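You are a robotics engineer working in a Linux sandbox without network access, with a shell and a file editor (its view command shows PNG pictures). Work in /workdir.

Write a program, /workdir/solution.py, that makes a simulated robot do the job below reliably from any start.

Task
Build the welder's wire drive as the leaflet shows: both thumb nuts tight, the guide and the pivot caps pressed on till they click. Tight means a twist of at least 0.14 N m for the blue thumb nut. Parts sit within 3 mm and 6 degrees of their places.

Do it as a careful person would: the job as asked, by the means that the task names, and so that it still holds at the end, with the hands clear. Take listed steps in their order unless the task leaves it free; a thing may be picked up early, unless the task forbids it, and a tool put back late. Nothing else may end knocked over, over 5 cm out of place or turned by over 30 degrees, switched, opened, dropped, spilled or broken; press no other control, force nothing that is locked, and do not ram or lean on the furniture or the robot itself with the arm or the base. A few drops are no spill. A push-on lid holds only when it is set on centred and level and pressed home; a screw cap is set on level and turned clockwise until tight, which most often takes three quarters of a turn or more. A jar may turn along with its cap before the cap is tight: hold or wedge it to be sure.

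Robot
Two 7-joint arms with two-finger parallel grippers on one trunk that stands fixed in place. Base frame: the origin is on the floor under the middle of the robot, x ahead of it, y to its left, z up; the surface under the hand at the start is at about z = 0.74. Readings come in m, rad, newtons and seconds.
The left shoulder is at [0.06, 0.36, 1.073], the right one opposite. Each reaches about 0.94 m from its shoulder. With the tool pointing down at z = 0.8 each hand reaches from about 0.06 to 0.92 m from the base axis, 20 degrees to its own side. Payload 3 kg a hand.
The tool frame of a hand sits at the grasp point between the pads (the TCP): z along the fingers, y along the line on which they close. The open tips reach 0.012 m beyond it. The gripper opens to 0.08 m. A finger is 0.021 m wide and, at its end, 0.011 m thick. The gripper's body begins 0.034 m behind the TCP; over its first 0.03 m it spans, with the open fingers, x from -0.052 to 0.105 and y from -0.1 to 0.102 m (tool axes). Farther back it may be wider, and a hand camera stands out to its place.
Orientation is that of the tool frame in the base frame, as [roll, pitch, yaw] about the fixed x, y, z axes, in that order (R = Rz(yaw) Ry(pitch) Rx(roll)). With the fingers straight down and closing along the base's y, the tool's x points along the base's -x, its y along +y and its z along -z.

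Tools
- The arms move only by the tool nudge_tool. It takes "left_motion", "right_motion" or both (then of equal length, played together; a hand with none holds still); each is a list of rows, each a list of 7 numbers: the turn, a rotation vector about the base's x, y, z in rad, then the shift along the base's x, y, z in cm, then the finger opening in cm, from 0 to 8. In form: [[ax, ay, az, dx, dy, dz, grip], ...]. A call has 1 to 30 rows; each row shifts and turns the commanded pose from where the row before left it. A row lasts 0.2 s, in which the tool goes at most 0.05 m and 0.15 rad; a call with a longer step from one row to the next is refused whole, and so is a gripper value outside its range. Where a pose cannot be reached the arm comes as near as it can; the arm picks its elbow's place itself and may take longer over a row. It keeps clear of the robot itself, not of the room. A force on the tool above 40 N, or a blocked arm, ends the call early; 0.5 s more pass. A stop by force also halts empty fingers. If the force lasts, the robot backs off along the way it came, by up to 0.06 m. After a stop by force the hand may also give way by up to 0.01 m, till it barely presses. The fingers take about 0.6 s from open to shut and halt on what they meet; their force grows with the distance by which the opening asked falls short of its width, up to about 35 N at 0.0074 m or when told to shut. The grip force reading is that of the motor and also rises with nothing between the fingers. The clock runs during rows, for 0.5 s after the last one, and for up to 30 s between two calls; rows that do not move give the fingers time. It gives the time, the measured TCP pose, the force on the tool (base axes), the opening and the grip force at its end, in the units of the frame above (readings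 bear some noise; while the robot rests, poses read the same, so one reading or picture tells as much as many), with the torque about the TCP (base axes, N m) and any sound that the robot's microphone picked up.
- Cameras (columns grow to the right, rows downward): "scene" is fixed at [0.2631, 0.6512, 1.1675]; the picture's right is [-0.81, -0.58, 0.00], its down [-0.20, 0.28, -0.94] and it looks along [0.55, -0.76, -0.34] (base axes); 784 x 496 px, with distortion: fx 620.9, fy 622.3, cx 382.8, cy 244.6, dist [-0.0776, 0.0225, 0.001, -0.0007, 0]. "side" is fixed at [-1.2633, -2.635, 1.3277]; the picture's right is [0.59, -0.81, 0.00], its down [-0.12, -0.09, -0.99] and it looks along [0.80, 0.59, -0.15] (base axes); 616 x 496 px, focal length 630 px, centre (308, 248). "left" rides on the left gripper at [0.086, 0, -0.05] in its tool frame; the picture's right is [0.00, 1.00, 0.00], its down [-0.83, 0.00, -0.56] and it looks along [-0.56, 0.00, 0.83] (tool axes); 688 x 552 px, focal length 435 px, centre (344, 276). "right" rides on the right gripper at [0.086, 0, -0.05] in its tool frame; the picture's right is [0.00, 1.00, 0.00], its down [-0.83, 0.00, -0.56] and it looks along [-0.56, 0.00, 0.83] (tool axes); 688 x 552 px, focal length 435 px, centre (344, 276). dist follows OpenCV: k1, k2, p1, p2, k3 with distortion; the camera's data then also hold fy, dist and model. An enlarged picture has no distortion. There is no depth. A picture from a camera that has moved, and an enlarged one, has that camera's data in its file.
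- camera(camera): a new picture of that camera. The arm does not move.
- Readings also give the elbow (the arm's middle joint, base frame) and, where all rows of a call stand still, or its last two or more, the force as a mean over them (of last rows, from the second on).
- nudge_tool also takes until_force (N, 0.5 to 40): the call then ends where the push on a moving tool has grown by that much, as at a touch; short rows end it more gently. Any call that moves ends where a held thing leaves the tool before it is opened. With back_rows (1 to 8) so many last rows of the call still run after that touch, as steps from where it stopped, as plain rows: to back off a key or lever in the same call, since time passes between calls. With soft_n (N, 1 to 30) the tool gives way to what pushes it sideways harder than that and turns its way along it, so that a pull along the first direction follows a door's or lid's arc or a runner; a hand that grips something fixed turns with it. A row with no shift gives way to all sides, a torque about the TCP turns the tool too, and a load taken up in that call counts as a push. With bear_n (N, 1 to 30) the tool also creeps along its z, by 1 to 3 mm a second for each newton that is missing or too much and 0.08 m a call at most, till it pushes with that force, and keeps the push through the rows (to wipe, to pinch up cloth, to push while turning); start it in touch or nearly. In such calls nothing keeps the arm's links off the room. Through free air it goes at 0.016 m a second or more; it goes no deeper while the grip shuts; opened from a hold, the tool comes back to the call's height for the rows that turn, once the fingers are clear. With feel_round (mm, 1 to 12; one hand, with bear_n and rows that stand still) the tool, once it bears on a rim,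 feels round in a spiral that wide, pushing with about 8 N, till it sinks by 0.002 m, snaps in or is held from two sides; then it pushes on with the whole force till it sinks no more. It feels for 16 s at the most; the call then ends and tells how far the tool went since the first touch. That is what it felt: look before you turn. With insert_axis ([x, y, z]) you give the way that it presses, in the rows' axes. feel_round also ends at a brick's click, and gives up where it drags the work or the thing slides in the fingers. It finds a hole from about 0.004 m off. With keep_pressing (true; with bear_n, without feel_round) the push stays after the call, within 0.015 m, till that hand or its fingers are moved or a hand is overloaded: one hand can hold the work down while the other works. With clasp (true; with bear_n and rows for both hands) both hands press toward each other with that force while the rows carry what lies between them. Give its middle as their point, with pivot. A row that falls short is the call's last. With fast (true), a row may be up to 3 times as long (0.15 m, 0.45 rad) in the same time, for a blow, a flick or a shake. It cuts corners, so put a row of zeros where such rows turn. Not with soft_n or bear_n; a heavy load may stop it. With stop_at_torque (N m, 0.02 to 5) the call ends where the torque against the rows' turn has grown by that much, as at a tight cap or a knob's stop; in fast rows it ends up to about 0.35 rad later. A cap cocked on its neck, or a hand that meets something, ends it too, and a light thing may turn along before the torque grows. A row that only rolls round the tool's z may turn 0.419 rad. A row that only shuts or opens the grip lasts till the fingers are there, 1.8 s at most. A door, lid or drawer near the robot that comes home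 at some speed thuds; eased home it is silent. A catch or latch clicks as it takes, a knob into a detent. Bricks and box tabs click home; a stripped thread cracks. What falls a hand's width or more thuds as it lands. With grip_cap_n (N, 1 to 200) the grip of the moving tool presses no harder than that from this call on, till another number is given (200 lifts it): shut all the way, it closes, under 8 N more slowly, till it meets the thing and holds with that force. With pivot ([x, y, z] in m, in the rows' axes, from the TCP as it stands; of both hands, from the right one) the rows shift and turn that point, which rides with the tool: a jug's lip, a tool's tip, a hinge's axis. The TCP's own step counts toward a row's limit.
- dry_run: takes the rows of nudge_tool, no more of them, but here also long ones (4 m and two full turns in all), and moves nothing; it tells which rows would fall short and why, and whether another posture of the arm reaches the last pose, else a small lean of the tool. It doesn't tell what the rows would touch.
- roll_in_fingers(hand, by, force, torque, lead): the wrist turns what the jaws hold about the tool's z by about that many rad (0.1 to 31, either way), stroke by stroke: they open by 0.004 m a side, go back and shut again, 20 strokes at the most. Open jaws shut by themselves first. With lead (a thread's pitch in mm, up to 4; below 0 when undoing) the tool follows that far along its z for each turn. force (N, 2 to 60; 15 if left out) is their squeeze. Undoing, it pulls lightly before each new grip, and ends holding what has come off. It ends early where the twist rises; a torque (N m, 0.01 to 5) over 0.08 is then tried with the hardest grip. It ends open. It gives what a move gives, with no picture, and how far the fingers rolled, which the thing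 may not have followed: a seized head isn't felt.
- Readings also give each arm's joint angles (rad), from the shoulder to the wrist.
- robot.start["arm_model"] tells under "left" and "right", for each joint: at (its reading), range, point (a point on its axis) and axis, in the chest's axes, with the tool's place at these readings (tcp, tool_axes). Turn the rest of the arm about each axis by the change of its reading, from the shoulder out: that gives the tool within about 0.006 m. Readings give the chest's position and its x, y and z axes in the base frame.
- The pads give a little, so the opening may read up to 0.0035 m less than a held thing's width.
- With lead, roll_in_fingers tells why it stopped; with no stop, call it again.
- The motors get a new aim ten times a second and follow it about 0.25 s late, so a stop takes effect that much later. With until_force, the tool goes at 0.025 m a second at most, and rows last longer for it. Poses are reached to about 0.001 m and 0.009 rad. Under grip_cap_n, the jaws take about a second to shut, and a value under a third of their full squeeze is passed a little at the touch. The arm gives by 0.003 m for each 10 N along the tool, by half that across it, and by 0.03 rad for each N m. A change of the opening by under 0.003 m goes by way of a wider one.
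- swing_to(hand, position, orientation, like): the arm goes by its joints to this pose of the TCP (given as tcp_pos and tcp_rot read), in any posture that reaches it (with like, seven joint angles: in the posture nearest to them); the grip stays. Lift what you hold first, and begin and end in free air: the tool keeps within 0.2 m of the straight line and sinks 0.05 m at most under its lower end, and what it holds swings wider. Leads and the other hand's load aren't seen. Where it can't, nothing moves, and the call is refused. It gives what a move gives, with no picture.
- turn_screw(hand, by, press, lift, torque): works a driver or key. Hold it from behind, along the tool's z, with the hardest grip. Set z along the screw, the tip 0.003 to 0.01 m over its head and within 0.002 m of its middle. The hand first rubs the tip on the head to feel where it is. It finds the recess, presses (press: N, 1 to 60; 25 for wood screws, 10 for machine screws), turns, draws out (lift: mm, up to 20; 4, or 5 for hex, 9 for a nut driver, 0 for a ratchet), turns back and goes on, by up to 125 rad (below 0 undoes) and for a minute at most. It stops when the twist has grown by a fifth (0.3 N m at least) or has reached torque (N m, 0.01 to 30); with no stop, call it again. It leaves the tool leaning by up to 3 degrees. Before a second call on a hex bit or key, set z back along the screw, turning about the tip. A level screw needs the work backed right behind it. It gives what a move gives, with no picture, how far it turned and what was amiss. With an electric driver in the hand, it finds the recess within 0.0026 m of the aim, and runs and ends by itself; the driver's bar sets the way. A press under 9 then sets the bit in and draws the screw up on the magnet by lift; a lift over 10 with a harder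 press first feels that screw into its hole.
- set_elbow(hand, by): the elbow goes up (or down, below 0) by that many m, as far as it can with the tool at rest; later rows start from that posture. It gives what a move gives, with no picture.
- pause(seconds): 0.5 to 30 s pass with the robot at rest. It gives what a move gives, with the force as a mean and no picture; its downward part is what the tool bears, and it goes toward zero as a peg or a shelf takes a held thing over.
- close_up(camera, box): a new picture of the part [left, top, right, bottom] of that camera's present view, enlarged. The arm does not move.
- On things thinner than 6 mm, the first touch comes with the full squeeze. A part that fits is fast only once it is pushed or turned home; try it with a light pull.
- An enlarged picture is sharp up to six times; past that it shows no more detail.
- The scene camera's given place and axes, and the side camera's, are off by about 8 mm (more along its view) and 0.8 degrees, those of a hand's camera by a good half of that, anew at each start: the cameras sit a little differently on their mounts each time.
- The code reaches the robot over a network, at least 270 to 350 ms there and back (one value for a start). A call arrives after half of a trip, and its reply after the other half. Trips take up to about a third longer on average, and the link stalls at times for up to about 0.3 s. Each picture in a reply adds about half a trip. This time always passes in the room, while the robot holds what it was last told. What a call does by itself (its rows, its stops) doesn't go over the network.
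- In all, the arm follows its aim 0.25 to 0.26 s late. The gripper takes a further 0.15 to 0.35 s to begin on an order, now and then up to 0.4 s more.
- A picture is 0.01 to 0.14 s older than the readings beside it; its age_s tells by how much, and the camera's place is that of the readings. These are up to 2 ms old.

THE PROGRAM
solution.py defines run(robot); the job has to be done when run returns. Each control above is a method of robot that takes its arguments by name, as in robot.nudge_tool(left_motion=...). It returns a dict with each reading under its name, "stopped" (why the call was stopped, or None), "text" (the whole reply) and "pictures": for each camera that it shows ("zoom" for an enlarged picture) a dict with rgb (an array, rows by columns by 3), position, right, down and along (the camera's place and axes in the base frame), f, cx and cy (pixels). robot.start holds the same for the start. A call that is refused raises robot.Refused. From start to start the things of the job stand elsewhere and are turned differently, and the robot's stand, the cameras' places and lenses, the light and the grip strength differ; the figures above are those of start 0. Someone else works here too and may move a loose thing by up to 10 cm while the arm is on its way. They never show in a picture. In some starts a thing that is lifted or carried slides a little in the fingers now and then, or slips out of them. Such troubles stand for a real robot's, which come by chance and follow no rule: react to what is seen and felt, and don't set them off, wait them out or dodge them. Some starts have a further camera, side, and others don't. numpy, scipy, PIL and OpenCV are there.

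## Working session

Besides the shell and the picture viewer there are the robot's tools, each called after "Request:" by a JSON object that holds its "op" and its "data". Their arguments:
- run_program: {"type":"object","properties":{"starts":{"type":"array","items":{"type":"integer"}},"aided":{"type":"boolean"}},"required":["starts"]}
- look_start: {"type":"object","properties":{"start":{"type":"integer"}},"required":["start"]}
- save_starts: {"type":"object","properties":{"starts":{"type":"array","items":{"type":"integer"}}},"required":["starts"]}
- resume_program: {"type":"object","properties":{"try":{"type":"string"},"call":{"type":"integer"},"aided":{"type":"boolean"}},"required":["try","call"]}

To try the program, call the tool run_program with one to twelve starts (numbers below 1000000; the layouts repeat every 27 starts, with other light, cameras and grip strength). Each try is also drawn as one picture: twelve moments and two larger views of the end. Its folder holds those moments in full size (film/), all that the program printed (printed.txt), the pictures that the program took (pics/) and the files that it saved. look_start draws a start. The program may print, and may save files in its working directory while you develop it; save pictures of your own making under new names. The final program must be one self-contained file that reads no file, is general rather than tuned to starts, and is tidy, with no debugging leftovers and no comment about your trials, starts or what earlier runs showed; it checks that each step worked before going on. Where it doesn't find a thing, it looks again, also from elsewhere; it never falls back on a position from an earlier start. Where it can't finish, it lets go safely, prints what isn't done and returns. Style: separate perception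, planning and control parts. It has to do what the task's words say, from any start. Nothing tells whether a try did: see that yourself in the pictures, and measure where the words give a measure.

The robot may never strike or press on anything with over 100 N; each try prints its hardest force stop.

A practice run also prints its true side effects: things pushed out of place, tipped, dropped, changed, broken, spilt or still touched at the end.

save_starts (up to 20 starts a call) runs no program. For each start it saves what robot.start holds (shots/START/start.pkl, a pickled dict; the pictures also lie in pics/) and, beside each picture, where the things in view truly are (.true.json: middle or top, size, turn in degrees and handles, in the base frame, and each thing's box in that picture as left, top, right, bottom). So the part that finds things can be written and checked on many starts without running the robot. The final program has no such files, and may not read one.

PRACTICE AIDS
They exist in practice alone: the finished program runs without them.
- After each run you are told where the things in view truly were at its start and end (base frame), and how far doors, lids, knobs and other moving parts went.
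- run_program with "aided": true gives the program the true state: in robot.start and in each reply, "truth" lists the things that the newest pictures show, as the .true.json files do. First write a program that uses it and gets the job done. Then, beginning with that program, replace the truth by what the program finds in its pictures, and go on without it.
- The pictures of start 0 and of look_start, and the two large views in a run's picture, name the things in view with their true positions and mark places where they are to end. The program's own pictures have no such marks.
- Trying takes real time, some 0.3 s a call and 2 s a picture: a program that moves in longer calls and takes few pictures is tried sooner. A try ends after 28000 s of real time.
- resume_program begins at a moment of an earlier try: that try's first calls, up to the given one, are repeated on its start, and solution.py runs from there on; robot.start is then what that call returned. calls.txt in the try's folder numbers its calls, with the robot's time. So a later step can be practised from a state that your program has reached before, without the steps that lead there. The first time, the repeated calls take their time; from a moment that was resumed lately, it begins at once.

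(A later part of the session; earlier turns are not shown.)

```bash
cd /workdir; cat src/b_perception.py
```

```text
# ======================================================================================
# Perception
# ======================================================================================

class View:
    """A picture of a hand camera. `mount` corrects the camera's given place (three shifts
    and three turns in its own axes). Pixel (0, 0) is the middle of the first pixel."""

    def __init__(self, picture, mount=np.zeros(6)):
        self.picture = picture
        self.rgb = picture["rgb"]
        self.f = picture["f"]
        self.centre = np.array([picture["cx"], picture["cy"]]) - 0.5
        u, _, vt = np.linalg.svd(np.column_stack([picture["right"], picture["down"], picture["along"]]))
        self.origin = np.asarray(picture["position"]) + u @ vt @ mount[:3]
        self.axes = u @ vt @ cv2.Rodrigues(mount[3:])[0]
        self.derived = {}

    def scale(self, point):
        """Pixels to the metre at this point."""
        return self.f / max((point - self.origin) @ self.axes[:, 2], 0.03)

    def project(self, points):
        q = (np.asarray(points) - self.origin) @ self.axes
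        return self.centre + self.f * q[..., :2] / np.maximum(q[..., 2:], 1e-3)

    def to_level(self, pixels, z):
        q = (np.asarray(pixels, float) - self.centre) / self.f
        rays = np.concatenate([q, np.ones_like(q[..., :1])], axis=-1) @ self.axes.T
        return self.origin + rays * (z - self.origin[2]) / np.minimum(rays[..., 2:], -1e-3)

    def inside(self, pixels, margin=0):
        height, width = self.rgb.shape[:2]
        u, v = pixels[..., 0], pixels[..., 1]
        return (u >= margin) & (u <= width - 1 - margin) & (v >= margin) & (v <= height - 1 - margin)

    def clear_of_fingers(self, points):
        return self.project(points)[..., 1] < 0.68 * len(self.rgb)

    def remembered(self, make, *settings):
        """The image that `make` derives from this picture; it is made only once."""
        if (make, settings) not in self.derived:
            self.derived[make, settings] = make(self.rgb, *settings)
        return self.derived[make, settings]

    def edges(self, point):
        """The picture's edge field, at a blur that suits things near this point."""
        return self.remembered(edge_field, max(1.0, round(2 * 0.6 * MM * self.scale(point)) / 2))


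def pick(image, pixels):
    """The values of an image at the pixels nearest to these."""
    u, v = (np.clip(np.rint(pixels[..., k]).astype(int), 0, image.shape[1 - k] - 1) for k in range(2))
    return image[v, u]


def tones(rgb, blur):
    """The picture with its dark tones spread out, blurred by so many pixels."""
    return cv2.GaussianBlur(np.sqrt(rgb.astype(np.float32) + 6), (0, 0), blur)


def edge_field(rgb, blur):
    """For each pixel a complex number: the edge's strength (under 1) at twice its normal's angle."""
    image = tones(rgb, blur)
    du, dv = (cv2.Sobel(image, cv2.CV_32F, *order) * blur / 8 for order in ((1, 0), (0, 1)))
    doubled = (du ** 2 - dv ** 2).sum(axis=2) + 2j * (du * dv).sum(axis=2)
    strength = np.sqrt(np.abs(doubled))
    return doubled / np.maximum(strength, 1e-6) / (strength + 0.3)


def colour_mask(rgb, bounds):
    """Where (red over green, blue over green, brightness) lie within the bounds."""
    red, green, blue = cv2.split(cv2.GaussianBlur(rgb, (0, 0), 0.8).astype(np.float32) + 2)
    return cv2.inRange(cv2.merge([red / green, blue / green, (red + green + blue) / 3 - 2]), *bounds) // 255


# ---- outlines and their fit to a picture ---------------------------------------------

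def ring(radius, z, x=0.0, y=0.0, span=(0, 360)):
    """Rows of (point, tangent) along a level circle, from sizes in mm."""
    count = int(np.clip(3 * radius, 20, 44) * (span[1] - span[0]) / 360)
    angle = (span[0] + (span[1] - span[0]) * (np.arange(count) + 0.5) / count) * DEG
    out = np.column_stack([np.cos(angle), np.sin(angle), 0 * angle])
    return np.stack([(radius * out + [x, y, z]) * MM, np.cross(UP, out)], axis=1)


def stroke(start, end, count=9):
    start, end = np.array(start, float), np.array(end, float)
    points = start + np.linspace(0.12, 0.88, count)[:, None] * (end - start)
    return np.stack([points * MM, np.tile((end - start) / norm(end - start), (count, 1))], axis=1)


def flanks(start, end, radius, eye, count):
    """The two sides of a cylinder as seen from the eye."""
    side = np.cross(np.subtract(end, start), eye - start)
    side *= radius / max(norm(side), 1e-6)
    return np.concatenate([stroke(start + way, end + way, count) for way in (side, -side)])


def box_rim(half_x, half_y, z):
    corners = np.array([[half_x, -half_y, z], [half_x, half_y, z], [-half_x, half_y, z], [-half_x, -half_y, z]])
    return np.concatenate([stroke(corners[k], corners[(k + 1) % 4]) for k in range(4)])


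def moved_outline(outline, axes, shift):
    return outline @ axes.T + [shift, np.zeros(3)]


def project_outline(view, outline, pos, axes):
    """Pixels and unit normals of an outline that has this place and these axes, and which are in view."""
    points = outline[:, 0] @ axes.T + np.asarray(pos)[..., None, :]
    pixels = view.project(points)
    along = view.project(points + 0.2 * MM * outline[:, 1] @ axes.T) - pixels
    normals = along[..., ::-1] * [1, -1] / np.maximum(norm(along), 1e-9)[..., None]
    return pixels, normals, view.inside(pixels, 2)


def outline_score(view, edges, outline, places, axes):
    """From 0 (no edges along the outline) toward 1, for each of the places."""
    pixels, normals, seen = project_outline(view, outline, places, axes)
    match = (pick(edges, pixels) * (normals[..., 0] - 1j * normals[..., 1]) ** 2).real
    return (match * seen).sum(axis=-1) / np.maximum(seen.sum(axis=-1), 0.4 * len(outline))


def nearest_edges(image, pixels, normals, reach):
    """For each pixel, the offset along its normal of a strong edge close by, and a weight."""
    offsets = np.linspace(-2.5 * reach, 2.5 * reach, 41)
    step = offsets[1] - offsets[0]
    where = np.moveaxis(pixels[:, None] + offsets[:, None] * normals[:, None], -1, 0)[::-1]
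    profile = np.stack([map_coordinates(image[..., k], where, order=1, mode="nearest") for k in range(3)], axis=-1)
    slope = norm(gaussian_filter1d(profile, max(0.7 / step, 0.8), axis=1, order=1, mode="nearest")) / step
    peak = (slope[:, 1:-1] >= slope[:, :-2]) & (slope[:, 1:-1] > slope[:, 2:])
    merit = np.sqrt(slope[:, 1:-1]) * np.exp(-0.5 * (offsets[1:-1] / reach) ** 2) * peak
    best = merit.argmax(axis=1) + 1
    before, at, after = (slope[np.arange(len(pixels)), best + k] for k in (-1, 0, 1))
    refined = offsets[best] + 0.5 * step * (before - after) / np.minimum(before - 2 * at + after, -1e-9)
    found = merit.max(axis=1) > 0
    return np.where(found, refined, 0), found * at / (at + 0.15)


def polish(view, outline, placement, start, spread):
    """Fits the numbers that `placement` turns into (place, axes), so that the outline lies on
    the picture's edges; they are expected within `spread` of zero."""
    x, spread = np.array(start, float), np.array(spread)
    scale = view.scale(placement(x)[0])
    tight = max(0.2 * MM * scale, 0.5)
    for reach in (1.0 * MM, 0.6 * MM, 0.4 * MM):
        pixels, normals, seen = project_outline(view, outline, *placement(x))
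        if seen.sum() < 10:
            break
        pixels, normals, used = pixels[seen], normals[seen], outline[seen, 0]
        offsets, weights = nearest_edges(view.remembered(tones, 0.8), pixels, normals, max(reach * scale, 1.0))

        def residuals(x):
            pos, axes = placement(x)
            gaps = ((view.project(pos + used @ axes.T) - pixels) * normals).sum(axis=1) - offsets
            return np.r_[weights * np.arcsinh(gaps / tight), x / spread]

        x = least_squares(residuals, x, x_scale=spread, ftol=1e-4).x
    return x


def calibrate(sightings, points_of, start):
    """Fits a camera's mount and the numbers that `points_of` turns into points, to several
    (picture, {point's index: pixel}). Gives both, and the typical residual in pixels."""
    def residuals(x):
        points = points_of(x[6:])
        errors = [View(picture, x[:6]).project(points[list(pixels)]) - np.array(list(pixels.values()))
                  for picture, pixels in sightings if pixels]
        return np.r_[np.concatenate(errors).ravel(), 0.1 * x[:3] / (6 * MM), 0.1 * x[3:6] / (0.5 * DEG)]

    fit = least_squares(residuals, np.r_[np.zeros(6), start], x_scale=MM, loss="soft_l1", f_scale=0.3, ftol=1e-6)
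    return fit.x[:6], fit.x[6:], 1.5 * np.median(np.abs(fit.fun[:-6]))


# ---- the parts -----------------------------------------------------------------------

@dataclass(frozen=True)
class Look:
    """How a kind of part shows: the least score that counts as a match, the bounds of its
    colour, points on its top that have this colour, and its edges."""
    least: float
    colour: tuple
    face: np.ndarray
    outline: np.ndarray

    def moved(self, axes, shift=np.zeros(3)):
        return replace(self, face=self.face @ axes.T + shift, outline=moved_outline(self.outline, axes, shift))


def look_of(least, colour, face, *edges):
    return Look(least, colour, np.array(face, float) * MM, np.concatenate(edges))


def cross(radius, z):
    return [(radius, 0, z), (-radius, 0, z), (0, radius, z), (0, -radius, z)]


FACING = 0.7  # the least cosine between a tilted wheel's axis and the line of sight
BLACK = ((0.7, 0.75, 0), (1.35, 1.5, 125))
RED = ((1.7, 0.5, 20), (9, 2, 255))
BRASS = ((0.95, 0.1, 40), (1.7, 0.82, 255))
PALE = ((0.8, 0.84, 70), (1.2, 1.25, 255))
BLUE = ((0.3, 1.2, 30), (1.0, 3, 255))
YELLOW = ((1.0, 0.05, 50), (1.6, 0.5, 255))
WOOD = ((1.07, 0.5, 45), (1.5, 0.85, 255))
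LOOKS = {
    GEAR: look_of(0.28, BLACK, cross(7.7, 16) + cross(15, 10), ring(19.3, 10), ring(9.8, 16), ring(5.3, 16)),
    PINION: look_of(0.38, BRASS, cross(6.6, 21), ring(13.3, 10), ring(8.9, 21), ring(4.3, 21)),
    GUIDE: look_of(0.52, PALE, cross(3.5, 28) + [(0, 0, 28)], box_rim(5.8, 7.3, 27.6)),
    ROLL: look_of(0.45, PALE, cross(12, 12), ring(17.7, 12), ring(5.6, 12)),
    NUT: look_of(0.4, BLUE, cross(9, 20) + [(0, 0, 20)], ring(12.5, 19.3)),
    ARM: look_of(0.45, RED, [(34, 0, 23), (15, 0, 23)] + cross(8.2, 24),
                 ring(9.8, 24, span=(50, 310)), ring(4.2, 24), ring(3.8, 26, 45), ring(7.4, 23, 45, span=(-90, 90)),
                 stroke((7, 7.4, 23), (47, 7.4, 23)), stroke((7, -7.4, 23), (47, -7.4, 23))),
    CAP: look_of(0.5, YELLOW, cross(5.5, 14) + [(0, 0, 14)], ring(8.8, 12.9)),
}


def upper_side(kind):
    """The look of the side that a fallen part turns up, in the part's own frame."""
    if kind in PROPPED:
        return replace(LOOKS[kind.standing], least=LOOKS[kind.standing].least + 0.05)
    if kind in ARMS_ON_SIDE:
        up = np.sign(kind.fall.axes[2, 1])
        rims = ((9.8, 0, 0), (9.8, 24, 0), (12.6, 0.3, 45), (12.8, 12, 45))
        return look_of(0.35, RED, [(38, 7 * up, 18), (20, 7 * up, 18), (0, 9 * up, 6), (0, 9 * up, 18)],
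                       *(ring(*rim, span=(90 * up - 70, 90 * up + 70)) for rim in rims),
                       stroke((8, 7.5 * up, 23), (45, 7.5 * up, 23), 16), stroke((8, 7.5 * up, 13), (33, 7.5 * up, 13)))
    if kind is GUIDE_ON_SIDE:
        half_width, level, spin = 5.8, 7.5, -90
        tube = [stroke((x, y, -level), (x, 1.4 * y, -level), 3) for x in (0, 4) for y in (-7, 7)]
        tube += [stroke((0, y, -level), (4, y, -level), 4) for y in (-10, 10)]
    else:
        half_width, level, spin, tube = 7.3, 6, 0, [ring(1.9, 4, 2)]
    face = look_of(0.43, PALE, [(x, y, 0) for x in (-9, 10) for y in (-3, 3)],
                   box_rim(13.8, half_width, 0), stroke((-3.6, -half_width, 0), (-3.6, half_width, 0), 14), *tube)
    return face.moved(rot_y(-90 * DEG), np.array([-level, 0, 14]) * MM).moved(rot_z(spin * DEG))


LOOKS |= {kind: upper_side(kind).moved(kind.fall.axes, kind.fall.foot) for kind in FALLEN}


def outline_of(kind, view, pose):
    """A part's edges in this view. An arm on its side also shows the flanks of its boss and its
    roller, and its top or its foot."""
    if kind not in ARMS_ON_SIDE:
        return LOOKS[kind].outline
    eye = (pose.local(view.origin) - kind.fall.foot) @ kind.fall.axes / MM
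    pieces = [flanks([0, 0, 0], [0, 0, 24], 10, eye, 14), flanks([45, 0, 0], [45, 0, 12], 13, eye, 7)]
    if abs(eye[2]) > 0.25 * norm(eye):
        pieces += [LOOKS[ARM].outline] if eye[2] > 0 else [ring(9.8, 0), ring(4.2, 0), ring(12.6, 0.3, 45)]
    return np.concatenate([LOOKS[kind].outline, moved_outline(np.concatenate(pieces), kind.fall.axes, kind.fall.foot)])


def search(view, kind, places, count=1, yaws=None):
    """The best poses of a kind of part among these places of its foot, with their scores."""
    look = LOOKS[kind]
    top = np.median(look.face[:, 2]) * UP
    places = places[view.inside(view.project(places + top))]
    if not len(places):
        return []
    middle = places.mean(axis=0)
    mask, edges, scale = view.remembered(colour_mask, look.colour), view.edges(middle), view.scale(middle)
    busy = cv2.blur(np.float32(np.abs(edges) > 0.35), (int(26 * MM * scale),) * 2) > 0.01
    tinted = cv2.blur(np.float32(mask), (int(18 * MM * scale),) * 2) > 0.2
    places = places[pick(busy & tinted, view.project(places + top))]
    must_face = yaws is None and kind in PROPPED
    if yaws is None:
        yaws = np.arange(0, max(kind.period, 1e-3), 2 * MM / norm(look.outline[:, 0, :2]).max())
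    rows = []
    for yaw in yaws:
        kept, axes, outline = places, rot_z(yaw), outline_of(kind, view, Pose(middle, yaw))
        if must_face:
            kept = kept[(view.origin - kept) @ axes @ kind.fall.axes[:, 2] > FACING * norm(view.origin - kept)]
        for point in look.face @ axes.T:
            pixels = view.project(kept + point)
            kept = kept[(pick(mask, pixels) > 0) | ~view.inside(pixels)]
        kept = kept[outline_score(view, edges, outline[::5], kept, axes) > 0.3 * look.least]
        rows.append(np.c_[kept, np.full(len(kept), yaw), outline_score(view, edges, outline, kept, axes)])
    rows, found = np.concatenate(rows), []
    while len(rows) and len(found) < count:
        best = rows[rows[:, 4].argmax()]
        found.append((Pose(best[:3], best[3]), best[4]))
        rows = rows[norm(rows[:, :2] - best[:2]) > 17 * MM]
    return found


def refine(view, kind, pose):
    """The pose of a standing part, fitted to the picture's edges."""
    def placement(x):
        return pose.pos + [x[0], x[1], 0], rot_z(pose.yaw + x[2] * (kind.period > 0))

    x = polish(view, outline_of(kind, view, pose), placement, np.zeros(3), [3 * MM, 3 * MM, 5 * DEG])
    return Pose(placement(x)[0], pose.yaw + x[2])


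def locate(view, kind, near, radius, turn=12 * DEG, strictness=1.0):
    """The pose of a part that stands within this radius and turn of a pose, or None."""
    yaws = near.yaw + (np.arange(-turn, turn + DEG, 3 * DEG) if kind.period else np.zeros(1))
    for pose, score in search(view, kind, grid_round(near.pos, radius, 0.8 * MM), yaws=yaws):
        note("locate", kind, score, (pose.pos - near.pos) / MM)
        if score > strictness * LOOKS[kind].least:
            return refine(view, kind, pose)
    return None


def find_parts(view, places, wanted, taken=()):
    """The parts of the wanted kinds that are at these places, clear of the parts already taken."""
    seen = [(score - LOOKS[kind].least, Part(kind, pose))
            for kind in dict.fromkeys(wanted) for pose, score in search(view, kind, places, 5)]
    parts = []
    for margin, part in sorted(seen, key=lambda pair: -pair[0]):
        room = wanted.count(part.kind) > sum(other.kind is part.kind for other in parts)
        if margin > 0 and room and all(gap_between(part.bulk, other.bulk) > -6 * MM for other in [*parts, *taken]):
            parts.append(Part(part.kind, refine(view, part.kind, part.pose)))
    return parts


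def identify(views, kinds, middle):
    """The part of one of these kinds near this point on which two of the pictures agree best, or None."""
    best, found = -0.04, None
    for kind, view in product(kinds, views):
        for pose, score in search(view, kind, grid_round(middle, 26 * MM + norm(kind.middle), 0.8 * MM)):
            places = grid_round(pose.pos, 2.4 * MM, 0.8 * MM)
            yaws = pose.yaw + np.array([-4, -2, 0, 2, 4] if kind.period else [0]) * DEG
            for _, second_score in chain(*(search(other, kind, places, yaws=yaws) for other in views if other is not view)):
                margin = (score + second_score) / 2 - LOOKS[kind].least
                note("identify", kind, score, second_score, pose.pos / MM, pose.yaw / DEG)
                if margin > best:
                    best, found = margin, Part(kind, refine(view, kind, pose))
    return found


def calibrate_on_parts(pictures, parts):
    """A camera's mount from several pictures of the same parts, and the residual in pixels."""
    mount, tops = np.zeros(6), np.array([part.pose.raised(part.kind.height).pos for part in parts])
    for radius in (16 * MM, 5 * MM):
        sightings = []
        for picture in pictures:
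            view, pixels = View(picture, mount), {}
            for k, (part, top) in enumerate(zip(parts, tops)):
                pose = locate(view, part.kind, Pose(top - part.kind.height * UP, part.pose.yaw), radius, 3 * DEG)
                if pose:
                    pixels[k] = view.project(pose.raised(part.kind.height).pos)
            sightings.append((picture, pixels))
        note("sightings", [len(pixels) for _, pixels in sightings])
        if sum(len(pixels) >= 3 for _, pixels in sightings) < 3:
            return mount, np.inf
        mount, x, residual = calibrate(sightings, lambda x: np.c_[x.reshape(-1, 2), tops[:, 2]], tops[:, :2].ravel())
        tops[:, :2] = x.reshape(-1, 2)
    return mount, residual


def points_on(view, part, pixels):
    """Where the pixels' rays first meet the part; NaN for those that miss it."""
    points, bulk = np.full((len(pixels), 3), np.nan), part.bulk
    for z in np.arange(part.pose.pos[2], bulk[:, 2].max() + 0.5 * MM, 0.5 * MM):
        at = view.to_level(pixels, z)
        hit = ((norm(at[:, None, :2] - bulk[:, :2]) < bulk[:, 3] + 0.7 * MM) & (z < bulk[:, 2] + 0.5 * MM)).any(axis=1)
        points[hit] = at[hit]
    return points


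def slide_in_hand(hold, before, tool, after):
    """How far a held part has sunk and pitched between two pictures, and how well its edges
    match then (1 at best). `tool` is the hand's pose in the first picture."""
    part = Part(hold.kind, hold.part_at(tool))
    edges = before.edges(part.pose.pos)
    pixels = np.argwhere(edges[::2, ::4].real < -0.15)[:, ::-1] * [4, 2]
    points = tool.local(points_on(before, part, pixels))
    between_pads = np.abs(points[:, 1]) < hold.grip.width / 2 - 2 * MM
    points, edges = points[between_pads], pick(edges, pixels[between_pads])
    later = after.edges(after.origin + after.axes @ before.axes.T @ (part.pose.pos - before.origin))
    sinks, results = np.arange(-3, 12, 0.25) * MM, []
    for pitch in np.arange(-12, 13, 2) * DEG:
        moved = tool.place(points @ rot_y(pitch).T - sinks[:, None, None] * UP)
        seen = after.project(after.origin + (moved - before.origin) @ before.axes @ after.axes.T)
        match = (pick(later, seen) * edges.conj()).real.sum(axis=1) / max((np.abs(edges) ** 2).sum(), 1.0)
        results.append((match.max() - 0.005 * abs(pitch) / DEG, sinks[match.argmax()], pitch))
    match, sunk, pitch = max(results)
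    return sunk, pitch, match


def find_on_pin(view, seat, plate):
    """The pose of a part that is on this seat's pin, at any height; None if it doesn't show there."""
    target, look = seat.on(plate), LOOKS[seat.kind]
    across = np.cross(UP, target.pos - view.origin)
    heights = np.arange(-4 * MM, seat.pin_length + 4 * MM, 0.4 * MM)
    places = (target.pos + heights[:, None, None] * UP
              + np.linspace(-2 * MM, 2 * MM, 9)[:, None] * across / norm(across)).reshape(-1, 3)
    best, pose = 0.8 * look.least, None
    for yaw in target.yaw + (np.arange(-22, 23) * DEG if seat.kind.period else np.zeros(1)):
        face = view.project(places[:, None] + look.face @ rot_z(yaw).T)
        tinted = pick(view.remembered(colour_mask, look.colour), face).mean(axis=1) > 0.45
        scores = tinted * outline_score(view, view.edges(target.pos), look.outline, places, rot_z(yaw))
        if scores.max() > best:
            best, pose = scores.max(), Pose(np.r_[target.pos[:2], places[scores.argmax(), 2]], yaw)
    note("seat score", best)
    return pose


def is_seated(seen, target):
    return seen.pos[2] - target.pos[2] < 3.2 * MM


# ---- the board -----------------------------------------------------------------------

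def find_board(view, z):
    """The pose of the parts board's top as far as it shows, and whether all of it does."""
    wood = cv2.morphologyEx(view.remembered(colour_mask, WOOD), cv2.MORPH_OPEN, np.ones((5, 5), np.uint8))
    contours, _ = cv2.findContours(wood, cv2.RETR_EXTERNAL, cv2.CHAIN_APPROX_SIMPLE)
    for contour in sorted(contours, key=cv2.contourArea, reverse=True):
        middle, sides, angle = cv2.minAreaRect(np.float32(view.to_level(contour[:, 0], z)[:, :2]))
        if min(sides) > 0.5 * BOARD_HALF and max(sides) < 2.5 * BOARD_HALF:
            return Pose(np.r_[middle, z], angle * DEG), np.allclose(sides, 2 * BOARD_HALF, atol=18 * MM)
    return None, False


# ---- the plate -----------------------------------------------------------------------

def find_screw_heads(view, z):
    """Pixels of the dark round spots that have the size of a screw head at this height."""
    grey = cv2.GaussianBlur(view.rgb.astype(np.float32).mean(axis=2), (0, 0), 0.7)
    reach = int(np.clip(5 * view.f * SCREW_RADIUS / (view.origin[2] - z), 15, 151)) | 1
    ground = cv2.morphologyEx(grey, cv2.MORPH_CLOSE, np.ones((reach, reach), np.uint8))
    count, labels, stats, _ = cv2.connectedComponentsWithStats(np.uint8(grey < 0.55 * ground))
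    heads = []
    for k in range(1, count):
        left, top, width, height, area = stats[k]
        if area < 12 or not view.inside(np.array([[left, top], [left + width, top + height]]), 5).all():
            continue
        window, corner = np.s_[top - 5:top + height + 5, left - 5:left + width + 5], np.array([left, top]) - 5
        core, patch = np.uint8(labels[window] == k), grey[window]
        spot = view.to_level(np.argwhere(core)[:, ::-1] + corner, z)[:, :2]
        radii = 2 * np.sqrt(np.maximum(np.linalg.eigvalsh(np.cov(spot.T)), 0)) / SCREW_RADIUS
        near = cv2.dilate(core, np.ones((5, 5), np.uint8))
        rim = cv2.dilate(core, np.ones((7, 7), np.uint8)) > near
        dark, light = np.percentile(patch[core > 0], 30), np.median(patch[rim])
        if radii[0] < 0.72 or radii[1] > 1.45 or dark > 0.5 * light or np.percentile(patch[rim], 5) < 0.65 * light:
            continue
        weight = np.clip(((light - patch) / (light - dark) - 0.25) / 0.5, 0, 1) * near
        rows, columns = np.indices(patch.shape)
        heads.append(np.array([(weight * columns).sum(), (weight * rows).sum()]) / weight.sum() + corner)
    return np.array(heads).reshape(-1, 2)


def fit_flat(local, seen):
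    """The upright pose that best lays the local points on the seen ones."""
    a, b = local - local.mean(axis=0), seen - seen.mean(axis=0)
    yaw = np.arctan2((a[:, 0] * b[:, 1] - a[:, 1] * b[:, 0]).sum(), (a[:, :2] * b[:, :2]).sum())
    return Pose(seen.mean(axis=0) - rot_z(yaw) @ local.mean(axis=0), yaw)


def plate_score(view, plate, fitted):
    """How well the plate's pins and the parts on them show at this pose."""
    eye = plate.local(view.origin) / MM
    pieces = [ring(radius, top, x, y) for x, y, radius, top in np.array(PLATE_BOSSES) / MM]
    pieces += [flanks([x, y, 0.4 * top], [x, y, 0.9 * top], radius, eye, 5) for x, y, radius, top in np.array(PLATE_PINS) / MM]
    for seat in {(seat.x, seat.y): seat for seat in fitted}.values():
        pieces.append(moved_outline(LOOKS[seat.kind].outline, rot_z(seat.yaw), [seat.x, seat.y, seat.z]))
    return outline_score(view, view.edges(plate.pos), np.concatenate(pieces), plate.pos, rot_z(plate.yaw))


def plate_poses(view, z, tolerance):
    """The poses of the plate that lay two or more of its screws on dark spots, each with {screw's index: pixel}."""
    pixels = find_screw_heads(view, z + SCREWS[0, 2])
    spots = view.to_level(pixels, z + SCREWS[0, 2])
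    for i, j in combinations(range(len(spots)), 2):
        for a, b in permutations(range(len(SCREWS)), 2):
            if abs(norm(SCREWS[a] - SCREWS[b]) - norm(spots[i] - spots[j])) < tolerance:
                gaps = norm(fit_flat(SCREWS[[a, b]], spots[[i, j]]).place(SCREWS)[:, None] - spots)
                found = np.flatnonzero(gaps.min(axis=1) < 1.5 * tolerance)
                which = gaps[found].argmin(axis=1)
                yield fit_flat(SCREWS[found], spots[which]), dict(zip(found, pixels[which]))


def plate_shift(one, other):
    return norm(one.place(SCREWS) - other.place(SCREWS)).max()


def find_plate(view, z, fitted, tolerance, near=None):
    """The plate's pose and the pixels of its screws, or (None, {}). A pose close to the one
    that it is known to be `near` needs no further proof."""
    best, result = 0.15, (None, {})
    for pose, screws in plate_poses(view, z, tolerance):
        if near and plate_shift(pose, near) < 4 * tolerance:
            score = len(screws)
        else:
            score = plate_score(view, pose, fitted) * (1 + 0.3 * (len(screws) - 2))
        if score > best:
            best, result = score, (pose, screws)
    note("plate score", best, list(map(int, result[1])))
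    return result


def is_plate_at(view, plate, fitted):
    """Whether a screw, or else the pins, show where they are at this pose."""
    spots = view.to_level(find_screw_heads(view, plate.pos[2] + SCREWS[0, 2]), plate.pos[2] + SCREWS[0, 2])
    return (norm(spots[:, None] - plate.place(SCREWS)) < 2.5 * MM).any() or plate_score(view, plate, fitted) > 0.06


def calibrate_on_plate(sightings, plate):
    mount, x, residual = calibrate(sightings, lambda x: Pose(x[:3], x[3]).place(SCREWS), np.r_[plate.pos, plate.yaw])
    return mount, Pose(x[:3], x[3]), residual
```

```bash
cd /workdir; cat src/c_plan.py
```

```text
# ======================================================================================
# Planning
# ======================================================================================

REACH_MARGIN = 7 * MM
LEAST_CLEARANCE, GOOD_CLEARANCE = 1.2 * MM, 5 * MM
LEANS = np.array([0, -4, 4, -8, 8, -12, 12, -16, -20, -24, -28, -32, -36, -40]) * DEG
STAGING_COST = 1.6
LONGEST_PULL = 35 * MM
CARRY_MARGIN = 10 * MM
STEEPEST_LEAN, TIPPING_ROOM = -60 * DEG, 20 * MM
TIPPING_YAWS = {"left": np.array([-120, -100, -140]) * DEG, "right": np.array([120, 100, 140]) * DEG}


def bearing(side, point):
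    offset = point - SHOULDER[side]
    return np.arctan2(offset[1], offset[0])


def yaw_limits(side, point):
    return bearing(side, point) + np.array(YAW_RANGE[side]) + [0.25, -0.25]


def reach_to_spare(side, pose):
    """By how much the arm is short of its full stretch in this pose."""
    along = pose.axes[:, 2]
    flange = pose.pos - WRIST_TO_TCP * along - SHOULDER[side]
    axial = flange @ along
    return ARM_LENGTH - np.hypot(axial, norm(flange - axial * along) - WRIST_OFFSET)


def within_reach(side, pose, margin):
    """The pose, drawn toward the shoulder as far as the arm needs."""
    inward = rot_z(bearing(side, pose.pos))[:, 0] * -1
    for _ in range(3):
        pose = pose.shifted(inward * max(0.0, margin - reach_to_spare(side, pose)))
    return pose


def viewpoint(side, point, distance, turn, lean):
    """A pose in which the hand's camera looks at the point; `turn` counts from the arm's bearing."""
    pose = ToolPose(np.zeros(3), np.clip(bearing(side, point) + turn, *yaw_limits(side, point)), lean)
    return within_reach(side, pose.shifted(point - pose.axes @ (CAMERA_AT + distance * CAMERA_ALONG)), 0.02)


def park_pose(side):
    return ToolPose(SHOULDER[side] + [0.42, np.sign(SHOULDER[side][1]) * 0.05, -0.09])


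def can_work(side, pose):
    """Whether the arm reaches this pose, and stays clear of the other one at rest."""
    other = park_pose("right" if side == "left" else "left").pos
    hand = np.array([pose.pos, pose.pos - WRIST_TO_TCP * pose.axes[:, 2]])
    return reach_to_spare(side, pose) > REACH_MARGIN and norm((hand - other) * LEVEL).min() > 0.24


def hand_points(opening):
    """Points on the fingers and under the gripper's body, in the tool frame."""
    across = np.linspace(-FINGER_HALF_WIDTH, FINGER_HALF_WIDTH, 5)
    outline = millimetres((0, 12), (5.5, 12), (11, 12), (14, 2), (17, -8), (22, -20), (27, -30), (0, -8))
    fingers = [(x, sign * (opening / 2 + y), z) for x in across for y, z in outline for sign in (-1, 1)]
    body = [(x, y, -0.034) for x in (-0.045, -0.022, 0, 0.022, 0.045) for y in np.linspace(-0.1, 0.1, 17)]
    camera = [(x, y, -0.034) for x in (0.06, 0.075, 0.09, 0.105) for y in (-0.025, -0.012, 0, 0.012, 0.025)]
    back = [(-0.052, y, z) for y in (-0.04, 0, 0.04) for z in (-0.04, -0.07, -0.1)]
    return np.array(fingers + body + camera + back)


def clearance(points, obstacles):
    """The least gap between points and upright cylinders that they come down on from above."""
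    beside = norm(points[:, None, :2] - obstacles[:, :2]) - obstacles[:, 3]
    return np.maximum(beside, points[:, None, 2] - obstacles[:, 2]).min(initial=1.0)


def grip_pose(part_pose, grip, yaw, lean):
    """The hand's pose that holds the part this way. A leaning finger has its lowest corner at
    the grip's height, near the part's middle."""
    pose = ToolPose(part_pose.place([grip.offset, 0, grip.tips + FINGER_HALF_WIDTH * abs(np.sin(lean))]), yaw, lean)
    return pose.shifted(rot_z(yaw)[:, 0] * 7 * MM * np.sin(lean) - TIP * pose.axes[:, 2])


def grip_options(side, part_pose, grip, lean, obstacles, far_edge):
    """The free and reachable poses of a hand on a part at this pose, each with a cost that
    grows as it comes near obstacles or out beyond the far edge of the work."""
    low, high = yaw_limits(side, part_pose.pos)
    step, phase = (10 * DEG, 0.0) if grip.angle is None else (np.pi, part_pose.yaw + grip.angle + grip.askew)
    hand = hand_points(grip.opening)
    near = obstacles[(norm(obstacles[:, :2] - part_pose.pos[:2]) < 0.15 + obstacles[:, 3])
                     & (obstacles[:, 2] > part_pose.pos[2] + 0.5 * MM)]
    options = []
    for yaw in phase + step * np.arange(np.ceil((low - phase) / step), np.floor((high - phase) / step) + 1):
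        pose = grip_pose(part_pose, grip, yaw, lean)
        if can_work(side, pose):
            points = pose.pos + hand @ pose.axes.T
            gap = clearance(points, near)
            if gap > LEAST_CLEARANCE:
                options.append((pose, max(0.0, GOOD_CLEARANCE - gap) / (2 * MM)
                                + max(0.0, points[:, 0].max() - far_edge) / (40 * MM)))
    return options


@dataclass
class Transfer:
    """How a hand takes a part from one pose to another, which may be its seat. A fallen part that
    is tipped up on the way has no target pose."""
    cost: float
    part: Part
    side: str
    grip: Grip
    pick: ToolPose
    place: ToolPose
    target: Pose | None
    to_seat: bool


def plan_transfer(side, bench, part, source, target, exact, limit=np.inf):
    """The best way, cheaper than the limit, for a hand to take the part from the source pose to the
    target; or None. Only grips that don't turn the part are `exact` enough for a seat."""
    kind, obstacles, far_edge = part.kind, bench.obstacles(but=part), bench.far_edge
    best = None
    for lean, (rank, grip) in product(LEANS, enumerate(kind.grips)):
        base = abs(lean) / (8 * DEG) * ({ROLL: 1.6, NUT: 2.5}.get(kind, 1) if exact else 1)
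        base += 2 * (rank > 0) + abs(grip.askew) / (15 * DEG)
        if base > limit or (exact and grip.askew):
            continue
        picks = grip_options(side, source, grip, lean, obstacles, far_edge)
        places = grip_options(side, target, replace(grip, askew=0.0), lean, obstacles, far_edge) if picks else []
        for (pick_pose, pick_cost), (place, place_cost) in product(picks, places):
            turn = place.yaw - pick_pose.yaw
            if not kind.period or abs(wrap(source.yaw + grip.askew + turn - target.yaw, kind.period)) < DEG:
                cost = base + pick_cost + place_cost + 0.1 * abs(turn) + style_cost(side, kind, target, place)
                if cost < limit:
                    best, limit = Transfer(cost, part, side, grip, pick_pose, place, target, exact), cost
    return best


def style_cost(side, kind, target, place):
    """An arm is best held with its roller under the camera, and a nut with the wrist wound back."""
    if kind is ARM:
        return 0.5 * (1 + np.cos(place.yaw - target.yaw))
    if kind is NUT:
        return 0.3 * (yaw_limits(side, target.pos)[1] - place.yaw)
    return 0.1 * abs(place.yaw - bearing(side, target.pos))


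def free_spots(bench, part, count=8):
    """Level places with room for the part and a hand, the best for both arms first."""
    spots = bench.spots(12 * MM, 0.0)
    spots = spots[spots[:, 2] < bench.plate.pos[2] - MM]
    obstacles = bench.obstacles(but=part)
    gaps = norm(spots[:, None, :2] - obstacles[:, :2]) - obstacles[:, 3]
    room = np.where(obstacles[:, 2] > spots[:, None, 2] + MM, gaps, 1.0).min(axis=1)
    to_edge, size = bench.to_board_edge(spots), part.kind.radius
    stretch = sum(np.maximum(0.0, norm(spots[:, :2] - shoulder[:2]) - 0.77) for shoulder in SHOULDER.values())
    merit = np.minimum(room - size, 22 * MM) + 0.3 * np.minimum(to_edge - size, 15 * MM) - 0.6 * stretch
    merit -= 6 * MM * (spots[:, 2] < bench.board.pos[2] - MM)
    merit[(room < size + 4 * MM) | (to_edge < size + 2 * MM)] = -np.inf
    chosen = []
    while len(chosen) < count and merit.max() > -np.inf:
        chosen.append(spots[merit.argmax()])
        merit[norm(spots - chosen[-1]) < 25 * MM] = -np.inf
    return chosen


def poses_at(spot, kind):
    yaws = np.arange(0, max(kind.period, 1e-3), 30 * DEG)
    return [Pose(spot - rot_z(yaw) @ kind.middle, yaw) for yaw in yaws]


def tipping_picks(bench, kind, source, obstacles):
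    """The ways to take a fallen part, as (side, grip, pose, cost). A hand that has to turn it
    comes with its camera toward the part's top."""
    turn_up = kind.fall.turn_up
    for side, (rank, grip), lean in product(SHOULDER, enumerate(kind.grips), np.array([20, 10, 0]) * DEG):
        for pose, cost in grip_options(side, source, grip, lean, obstacles, bench.far_edge):
            if not turn_up or (np.cos(pose.yaw - source.yaw) < -0.5 and lean - turn_up >= STEEPEST_LEAN):
                yield side, grip, pose, cost + rank + lean / (16 * DEG) + max(0.0, LEANS.min() - lean + turn_up) / (8 * DEG)


def plan_tipping(bench, part, source, limit):
    """The best way, cheaper than the limit, to tip a fallen part up: a hand takes it from the source
    pose and leans over backward at a free spot."""
    kind, obstacles = part.kind, bench.obstacles(but=part)
    picks = sorted(tipping_picks(bench, kind, source, obstacles), key=lambda way: way[3])
    balls, best = placed_bulk(kind.bulk, source), None
    for (side, grip, pick_pose, pick_cost), (rank, spot) in product(picks, enumerate(free_spots(bench, part) if picks else ())):
        held, hand = (balls[:, :3] - balls[:, 3:] * UP - pick_pose.pos) @ pick_pose.axes, hand_points(grip.opening)
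        for turn in TIPPING_YAWS[side] if pick_cost + 0.1 * rank < limit else ():
            place = ToolPose(spot, bearing(side, spot) + turn, pick_pose.lean - kind.fall.turn_up)
            centres = held @ place.axes.T
            place = place.shifted(-np.r_[centres[:, :2].mean(axis=0), (centres[:, 2] - balls[:, 3]).min()])
            poses = (place, replace(place.raised(TIPPING_ROOM), lean=pick_pose.lean))
            points = np.concatenate([pose.pos + hand @ pose.axes.T for pose in poses])
            gap = min(clearance(points, obstacles), points[:, 2].min() - bench.table_z)
            cost = pick_cost + 0.1 * rank + max(0.0, 2 * GOOD_CLEARANCE - gap) / (4 * MM) + 0.1 * abs(place.yaw - pick_pose.yaw)
            if cost < limit and gap > GOOD_CLEARANCE and all(can_work(side, pose) for pose in poses):
                best, limit = Transfer(cost, part, side, grip, pick_pose, place, None, False), cost
    return best


def plan_next_move(builder, bench, seat, parts):
    """The next transfer that brings one of the parts toward this seat: the builder's own to the seat,
    one that tips a fallen part up, or one to a spot that suits these better. None if there is no way."""
    def plan_onward(part, source, limit):
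        if part.kind.fall:
            return plan_tipping(bench, part, source, limit)
        return plan_transfer(builder, bench, part, source, seat.on(bench.plate), True, limit)

    best, least = None, np.inf
    for part in parts:
        best = plan_onward(part, part.pose, least) or best
        least = best.cost if best else least
    for part in parts if least > STAGING_COST else ():
        for rank, spot in enumerate(free_spots(bench, part)):
            for pose in poses_at(spot, part.kind) if rank < 3 or best is None else ():
                cost = STAGING_COST + 0.2 * rank
                onward = plan_onward(part, pose, least - cost)
                for side in SHOULDER if onward else ():
                    staging = plan_transfer(side, bench, part, part.pose, pose, False, (least - cost - onward.cost) / 0.4)
                    if staging:
                        best, least = staging, cost + onward.cost + 0.4 * staging.cost
    return best


def plan_route(bench, kind, start, goal):
    """Where a carried part had best turn its way, so that it passes over few things and edges."""
    things = np.concatenate([placed_bulk(PLATE_BULK, bench.plate), *(part.bulk for part in bench.loose)])

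    def risk(one, other):
        points = np.linspace(one, other, 24)
        gaps = (norm(points[:, None, :2] - things[:, :2]) - things[:, 3]).min(axis=1)
        over = np.clip(1 - (np.stack([gaps, bench.to_board_edge(points)]) - kind.radius) / (15 * MM), 0, 1)
        return norm((other - one)[:2]) * (1 + [4, 2] @ over).mean()

    return min([(start + goal) / 2, *bench.spots(25 * MM, 30 * MM)], key=lambda via: risk(start, via) + risk(via, goal))


def passing_height(bench, hold, pose):
    """The least height at which a hand and its part pass over what stands near this pose.
    Behind the work, where the leaflet stands, they keep higher."""
    part, hand = hold.part_at(pose), pose.pos + hand_points(hold.grip.width) @ pose.axes.T
    obstacles = bench.obstacles()
    under = np.concatenate([placed_bulk(hold.kind.bulk, part), np.c_[hand, np.zeros(len(hand))]])
    under[:len(hold.kind.bulk), 2] = part.pos[2]
    near = norm(under[:, None, :2] - obstacles[:, :2]) - under[:, 3:] - obstacles[:, 3] < CARRY_MARGIN
    floor = np.maximum(bench.board.pos[2], bench.table_z + 1.5 * np.minimum(under[:, :1] - bench.far_edge, 0.1))
    return pose.pos[2] + (np.maximum(near * obstacles[:, 2], floor) - under[:, 2:3]).max() + CARRY_MARGIN


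def plan_carry(side, bench, hold, start, goal):
    """A hand's poses from over one pose to over another. They keep the part low, so that its fall is
    short if it slips."""
    ends = [hold.part_at(pose).place(hold.kind.middle) for pose in (start, goal)]
    via = plan_route(bench, hold.kind, *ends)
    lengths = np.cumsum([0, norm((via - ends[0])[:2]), norm((ends[1] - via)[:2])]) + [0, MM, 2 * MM]
    count = int(np.ceil(max(lengths[-1] / (20 * MM), abs(goal.yaw - start.yaw) / TURN_STEP)))
    poses = []
    for share in np.linspace(0, 1, 2 * count + 1):
        pose = start.blend(goal, share)
        middle = [np.interp(share * lengths[-1], lengths, values) for values in zip(ends[0], via, ends[1])]
        poses.append(within_reach(side, pose.shifted((middle - hold.part_at(pose).place(hold.kind.middle)) * LEVEL), 2 * MM))
    heights = maximum_filter1d([passing_height(bench, hold, pose) for pose in poses], 5)
    return [pose.raised(height - pose.pos[2]) for pose, height in zip(poses[::2], heights[::2])]


def plan_pull(side, bench):
    """The hand's pose on a shaft, and the shift that brings all seats within the reach of an
    upright hand; None if they are already, or if the plate can't be drawn nearer."""
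    plate = bench.plate
    lack = max(REACH_MARGIN - reach_to_spare(side, grip_pose(seat.on(plate), seat.kind.grips[0], 0, 0)) for seat in SEATS)
    shift = -min(lack + 8 * MM, LONGEST_PULL) * rot_z(bearing(side, plate.pos))[:, 0]
    others = np.concatenate([placed_bulk(BOARD_BULK, bench.board), *(part.bulk for part in bench.loose)])
    if lack < 0 or gap_between(placed_bulk(PLATE_BULK, Pose(plate.pos + shift, plate.yaw)), others) < 10 * MM:
        return None
    options = [(cost + abs(lean) / (8 * DEG) + abs(np.cos(pose.yaw - bearing(side, plate.pos))), pose)
               for seat, lean in product(SEATS[:2], LEANS[:7])
               for pose, cost in grip_options(side, seat.on(plate), SHAFT_GRIP, lean, bench.obstacles(), np.inf)]
    return (min(options, key=lambda option: option[0])[1], shift) if options else None


def turning_range(side, axis, grip, lean, obstacles):
    """The widest span of yaws (high, low) through which a hand can turn a part on this axis."""
    hand, spans = hand_points(grip.opening), [[]]
    for yaw in np.arange(*yaw_limits(side, axis.pos)[::-1], -5 * DEG):
        pose = grip_pose(axis, grip, yaw, lean)
        if can_work(side, pose) and clearance(pose.pos + hand @ pose.axes.T, obstacles) > LEAST_CLEARANCE:
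            spans[-1].append(yaw)
        else:
            spans.append([])
    span = max(spans, key=len) or [0.0]
    return span[0], span[-1]
```

```bash
cd /workdir; cat src/d_control.py; cat tools/dev.py tools/drops.py
```

```text
# ======================================================================================
# Control
# ======================================================================================

STILL = [(np.zeros(3), np.zeros(3))]


class Setback(Exception):
    """A step went wrong in a way that a new look and a new try may mend."""


class Hand:
    """One arm with its gripper and camera."""

    def __init__(self, robot, side):
        self.robot, self.side = robot, side
        self.mount, self.bias = np.zeros(6), np.zeros(3)
        self.reply, self.clicked = robot.start, False
        self.hold = self.last_seen = self.popped_at = None
        self.opening_asked = FULL_OPEN
        self.aim_pos, self.aim_axes = self.pos, self.axes

    # ---- readings

    def reading(self, name):
        return self.reply[f"{self.side}_{name}"]

    @property
    def pos(self):
        return self.reading("tcp_pos") + self.bias

    @property
    def axes(self):
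        return Rotation.from_euler("xyz", self.reading("tcp_rot")).as_matrix()

    @property
    def opening(self):
        return self.reading("opening")

    @property
    def pose(self):
        axes, middle = self.axes, yaw_limits(self.side, self.pos).mean()
        return ToolPose(self.pos, middle + wrap(np.arctan2(-axes[0, 1], axes[1, 1]) - middle), np.arcsin(-axes[2, 0]))

    def holds(self, grip):
        return -4.5 * MM < self.opening - grip.width < 2 * MM

    # ---- moves

    def play(self, rows, **options):
        """Runs rows of (turn, shift), keeps track of the arm's aim, and gives the reason of a stop."""
        motion = [[*map(float, turn), *map(float, 100 * shift), float(100 * self.opening_asked)] for turn, shift in rows]
        try:
            self.reply = self.robot.nudge_tool(**{f"{self.side}_motion": motion}, **options)
        except self.robot.Refused as refusal:
            raise Setback(f"a move of the {self.side} hand was refused: {refusal}") from refusal
        heard = " ".join(line for line in self.reply["text"].splitlines() if line.startswith("heard"))
        for sound in re.findall("snap|click|pop", heard):
            self.clicked = sound != "pop"
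            if sound == "pop" and not (self.hold and self.hold.kind in SNAPPING):
                self.popped_at = self.pos
        for turn, shift in rows:
            self.aim_pos = self.aim_pos + shift
            self.aim_axes = Rotation.from_rotvec(turn).as_matrix() @ self.aim_axes
        lag = Rotation.from_matrix(self.axes @ self.aim_axes.T).as_rotvec()
        note("play", self, options, (self.pos - self.aim_pos) / MM)
        yielded = self.reply["stopped"] or {"bear_n", "soft_n"} & set(options) or norm(self.pos - self.aim_pos) > 8 * MM
        self.aim_pos = self.aim_pos + (1.0 if yielded else 0.3) * (self.pos - self.aim_pos)
        self.aim_axes = Rotation.from_rotvec((1.0 if yielded else 0.5) * lag).as_matrix() @ self.aim_axes
        return self.reply["stopped"]

    def run_rows(self, rows, **options):
        for first in range(0, len(rows), 30):
            if self.play(rows[first:first + 30], **options):
                return self.reply["stopped"]
        return None

    def rows_through(self, legs):
        """Rows through the legs of a path, each a (pose, longest step)."""
        rows, start = [], replace(self.pose, pos=self.aim_pos)
        pos, axes = self.aim_pos, self.aim_axes
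        for goal, step in legs:
            turn = np.hypot(goal.yaw - start.yaw, goal.lean - start.lean)
            count = int(max(np.ceil(norm(goal.pos - start.pos) / step), np.ceil(turn / TURN_STEP - 1e-6)))
            for k in range(1, count + 1):
                pose = within_reach(self.side, start.blend(goal, k / count), 2 * MM)
                rows.append((Rotation.from_matrix(pose.axes @ axes.T).as_rotvec(), pose.pos - pos))
                pos, axes = pose.pos, pose.axes
            start = goal
        return rows

    def follow(self, legs, settle=0, **options):
        """Goes along a path; gives the reason if it was stopped on the way."""
        return self.run_rows(self.rows_through(legs) + STILL * settle, **options)

    def go_along(self, legs):
        """Goes through free air and comes to rest."""
        stop = self.follow(legs, settle=2)
        if stop:
            raise Setback(f"the {self.side} hand was stopped on its way: {stop}")

    def travel(self, goal, height, opening=None):
        """Rises to the height, goes across and comes down to the goal."""
        legs = [(goal.at_least(height), 38 * MM)] + [(goal, 38 * MM)] * int(goal.pos[2] < height)
        if self.pose.lean < LEANS.min() - DEG:
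            legs.insert(0, (replace(self.pose.at_least(height), lean=0.0), 20 * MM))
        if self.pos[2] < height - 8 * MM:
            legs.insert(0, (self.pose.at_least(height), 20 * MM))
        if opening is not None:
            self.opening_asked = opening
        self.go_along(legs)

    def lower(self, goal, force, slow):
        """Comes straight down on the goal, the last stretch slowly; tells whether it met something."""
        line = goal.at_least(self.aim_pos[2] - 2 * MM)
        return bool(self.follow([(line, 5 * MM), (goal.raised(min(slow, line.pos[2] - goal.pos[2])), 5 * MM),
                                 (goal, 1.6 * MM)], until_force=force))

    def work_down(self, goal, swing, force):
        """Presses on toward the goal, while it turns to and fro by this angle."""
        heights = np.arange(self.aim_pos[2] - goal.pos[2], 0, -1.6 * MM)[1:]
        legs = [(replace(goal.raised(height), yaw=goal.yaw + swing * (-1) ** k), 2 * MM) for k, height in enumerate(heights)]
        self.follow([*legs, (goal, 2 * MM)], until_force=force)

    def lift(self, height, force):
        """Goes straight up, gently; tells whether something held it back."""
        return bool(self.follow([(replace(self.pose, pos=self.aim_pos + height * UP), 4 * MM)], until_force=force))

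    def twist(self, angle, lead, settle=0, **options):
        """Turns about the vertical and rises by the lead for each turn; gives the reason of a stop."""
        upright = abs(self.pose.lean) < 2 * DEG
        count = int(np.ceil(abs(angle) / (ROLL_STEP if upright else TURN_STEP)))
        rows = [(angle / count * (-self.axes[:, 2] if upright else UP), angle / count * lead / (2 * np.pi) * UP)]
        return self.run_rows(rows * count + STILL * settle, **options)

    def set_opening(self, opening, **options):
        self.opening_asked = opening
        self.play(STILL, **options)

    # ---- pictures

    def developed(self, picture):
        """A picture's own place tells the hand's more truly than the readings do."""
        change = picture["position"] - self.axes @ CAMERA_AT - self.pos
        self.bias, self.aim_pos = self.bias + change, self.aim_pos + change
        return View(picture, self.mount)

    def look(self):
        return self.developed(self.robot.camera(camera=self.side)["pictures"][self.side])

    def zoom(self, point, radius):
        """An enlarged picture of a ball round this point."""
        whole = self.robot.start["pictures"][self.side]
        size = np.array(whole["rgb"].shape[1::-1])
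        camera = np.column_stack([[0, 1, 0], np.cross(CAMERA_ALONG, [0, 1, 0]), CAMERA_ALONG])
        q = (self.axes.T @ (point - self.pos) - CAMERA_AT) @ camera - self.mount[:3]
        middle = np.array([whole["cx"], whole["cy"]]) + whole["f"] * q[:2] / q[2]
        part = size * np.clip(2 * whole["f"] * radius * norm(q) / q[2] ** 2 / size[1], 1 / 6, 0.95)
        corner = np.clip(middle - part / 2, 0, size - part)
        box = [int(round(v)) for v in (*corner, *(corner + part))]
        return self.developed(self.robot.close_up(camera=self.side, box=box)["pictures"]["zoom"])

    def zoom_on(self, kind, pose, margin):
        return self.zoom(pose.place(kind.middle + 0.8 * kind.height * UP), kind.radius + margin)


import pickle, os, time, sys
np.set_printoptions(precision=2,suppress=True,linewidth=250)
NOTES=open('notes.txt','w') if not os.environ.get('NO_NOTES') else None
VERBOSE=[False]
def fmt(a):
    if isinstance(a,Kind): return a.name.split()[-1]+(f'F{FALLEN.index(a)}' if a.fall else '')
    if isinstance(a,(float,np.floating)): return f'{a:.2f}'
    if isinstance(a,Transfer): return f'{a.side} cost {a.cost:.1f} w{a.grip.width*1000:.0f} askew {a.grip.askew/DEG:.0f} seat {a.to_seat} lean {a.pick.lean/DEG:.0f} yaw {a.pick.yaw/DEG:.0f}->{a.place.yaw/DEG:.0f} at {np.round(a.pick.pos*1000)} to {np.round((a.target or a.place).pos*1000)} {fmt(a.part.kind) if a.part.kind.fall else str()} {str() if a.target else a.place.lean/DEG}'
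    if isinstance(a,Bench): return f'board {np.round(a.board.pos*1000)} n={len(a.loose)} missing {[fmt(k) for k in a.missing()]} '+' '.join(f'{fmt(p.kind)}{np.round(p.pose.pos*1000)}' for p in a.loose)
    if isinstance(a,Hand):
        r=a.reply; ks=[l[:260] for l in r['text'].split('\n') if not l.startswith(('left_','right_','chest','time_s','left joints','right joints'))]
        return f"{a.side[0]} t{r.get('time_s')} p{np.round(a.pos*1000,1)} y{a.pose.yaw/DEG:.0f} F{a.reading('contact_force')} M{a.reading('moment')} o{a.opening*1000:.1f} g{a.reading('grasp_force')} "+' '.join(ks)
    return str(a)
def note(*a):
    s=' '.join(map(fmt,a))
    if NOTES: NOTES.write(s+'\n'); NOTES.flush()
    if VERBOSE[0]: print(s)
def true_parts(truth):
    out=[]
    for t in truth:
        for k in LOOKS:
            if k.name==t['name']:
                p=Pose(np.array([*t['centre'][:2],t['foot_top_z'][0]]),t['yaw']*DEG)
                if k is ARM: p=Pose(p.place([-0.024,0,0]),p.yaw)
                out.append(Part(k,p))
    return out
def true_plate(truth):
    t=[t for t in truth if t['name']=='drive plate'][0]
    p=Pose(np.array([*t['centre'][:2],0.786]),t['yaw']*DEG); return Pose(p.place([0,-0.028,0]),p.yaw)
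def true_bench(th):
    tb=[t for t in th if 'board' in t['name']][0]
    return Bench(true_plate(th),Pose(np.array([*tb['centre'][:2],0.76]),tb['yaw']*DEG),true_parts(th))
_dev=Hand.developed; NPIC=[0]
def _developed(self,picture):
    NPIC[0]+=1; note('pic',NPIC[0],self.side); return _dev(self,picture)
Hand.developed=_developed
# dev only: the hand opens by itself at a random point of a carry, to exercise the recovery
_carry=Job.carry; RNG=[None]; DROPPED={}; DROP_P=0.75
def _dropping_carry(self,hand,goal):
    if RNG[0] is None: RNG[0]=np.random.default_rng(int(self.bench.plate.pos[0]*1e6))
    rng=RNG[0]; key=len(self.bench.fitted); hold=hand.hold
    to_seat=hold.part_at(goal).pos[2]>self.bench.plate.pos[2]-2*MM
    if key in DROPPED or not to_seat or hold.kind.fall: return _carry(self,hand,goal)
    DROPPED[key]=1
    if rng.random()>DROP_P: return _carry(self,hand,goal)
    path=plan_carry(hand.side,self.bench,hold,hand.pose,goal)
    rows=hand.rows_through([(path[0],15*MM)]+[(p,25*MM) for p in path[1:]])[:28]
    pos=hand.aim_pos+np.cumsum([r[1] for r in rows],axis=0)
    k=int(rng.integers(1,len(rows)))
    if DROP_MODE=='edge':
        out=np.abs(self.bench.board.local(pos)[:,:2]).max(axis=1)>BOARD_HALF
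        k=max(0,int(out.argmax())-1-int(rng.integers(0,2)))
    rows=(rows+STILL*4)[:k+4][:30]
    motion=[[*map(float,t),*map(float,100*s),float(100*(hold.grip.opening if i>=k else 0))] for i,(t,s) in enumerate(rows)]
    hand.reply=self.robot.nudge_tool(**{f'{hand.side}_motion':motion}); hand.opening_asked=hold.grip.opening
    hand.aim_pos,hand.aim_axes=hand.pos,hand.axes; hand.hold=None
    note('DROPTEST',hold.kind,pos[min(k+1,len(pos)-1)]/MM,'pic',NPIC[0])
    raise Setback('let fall')
Job.carry=_dropping_carry
DROP_MODE='any'
```

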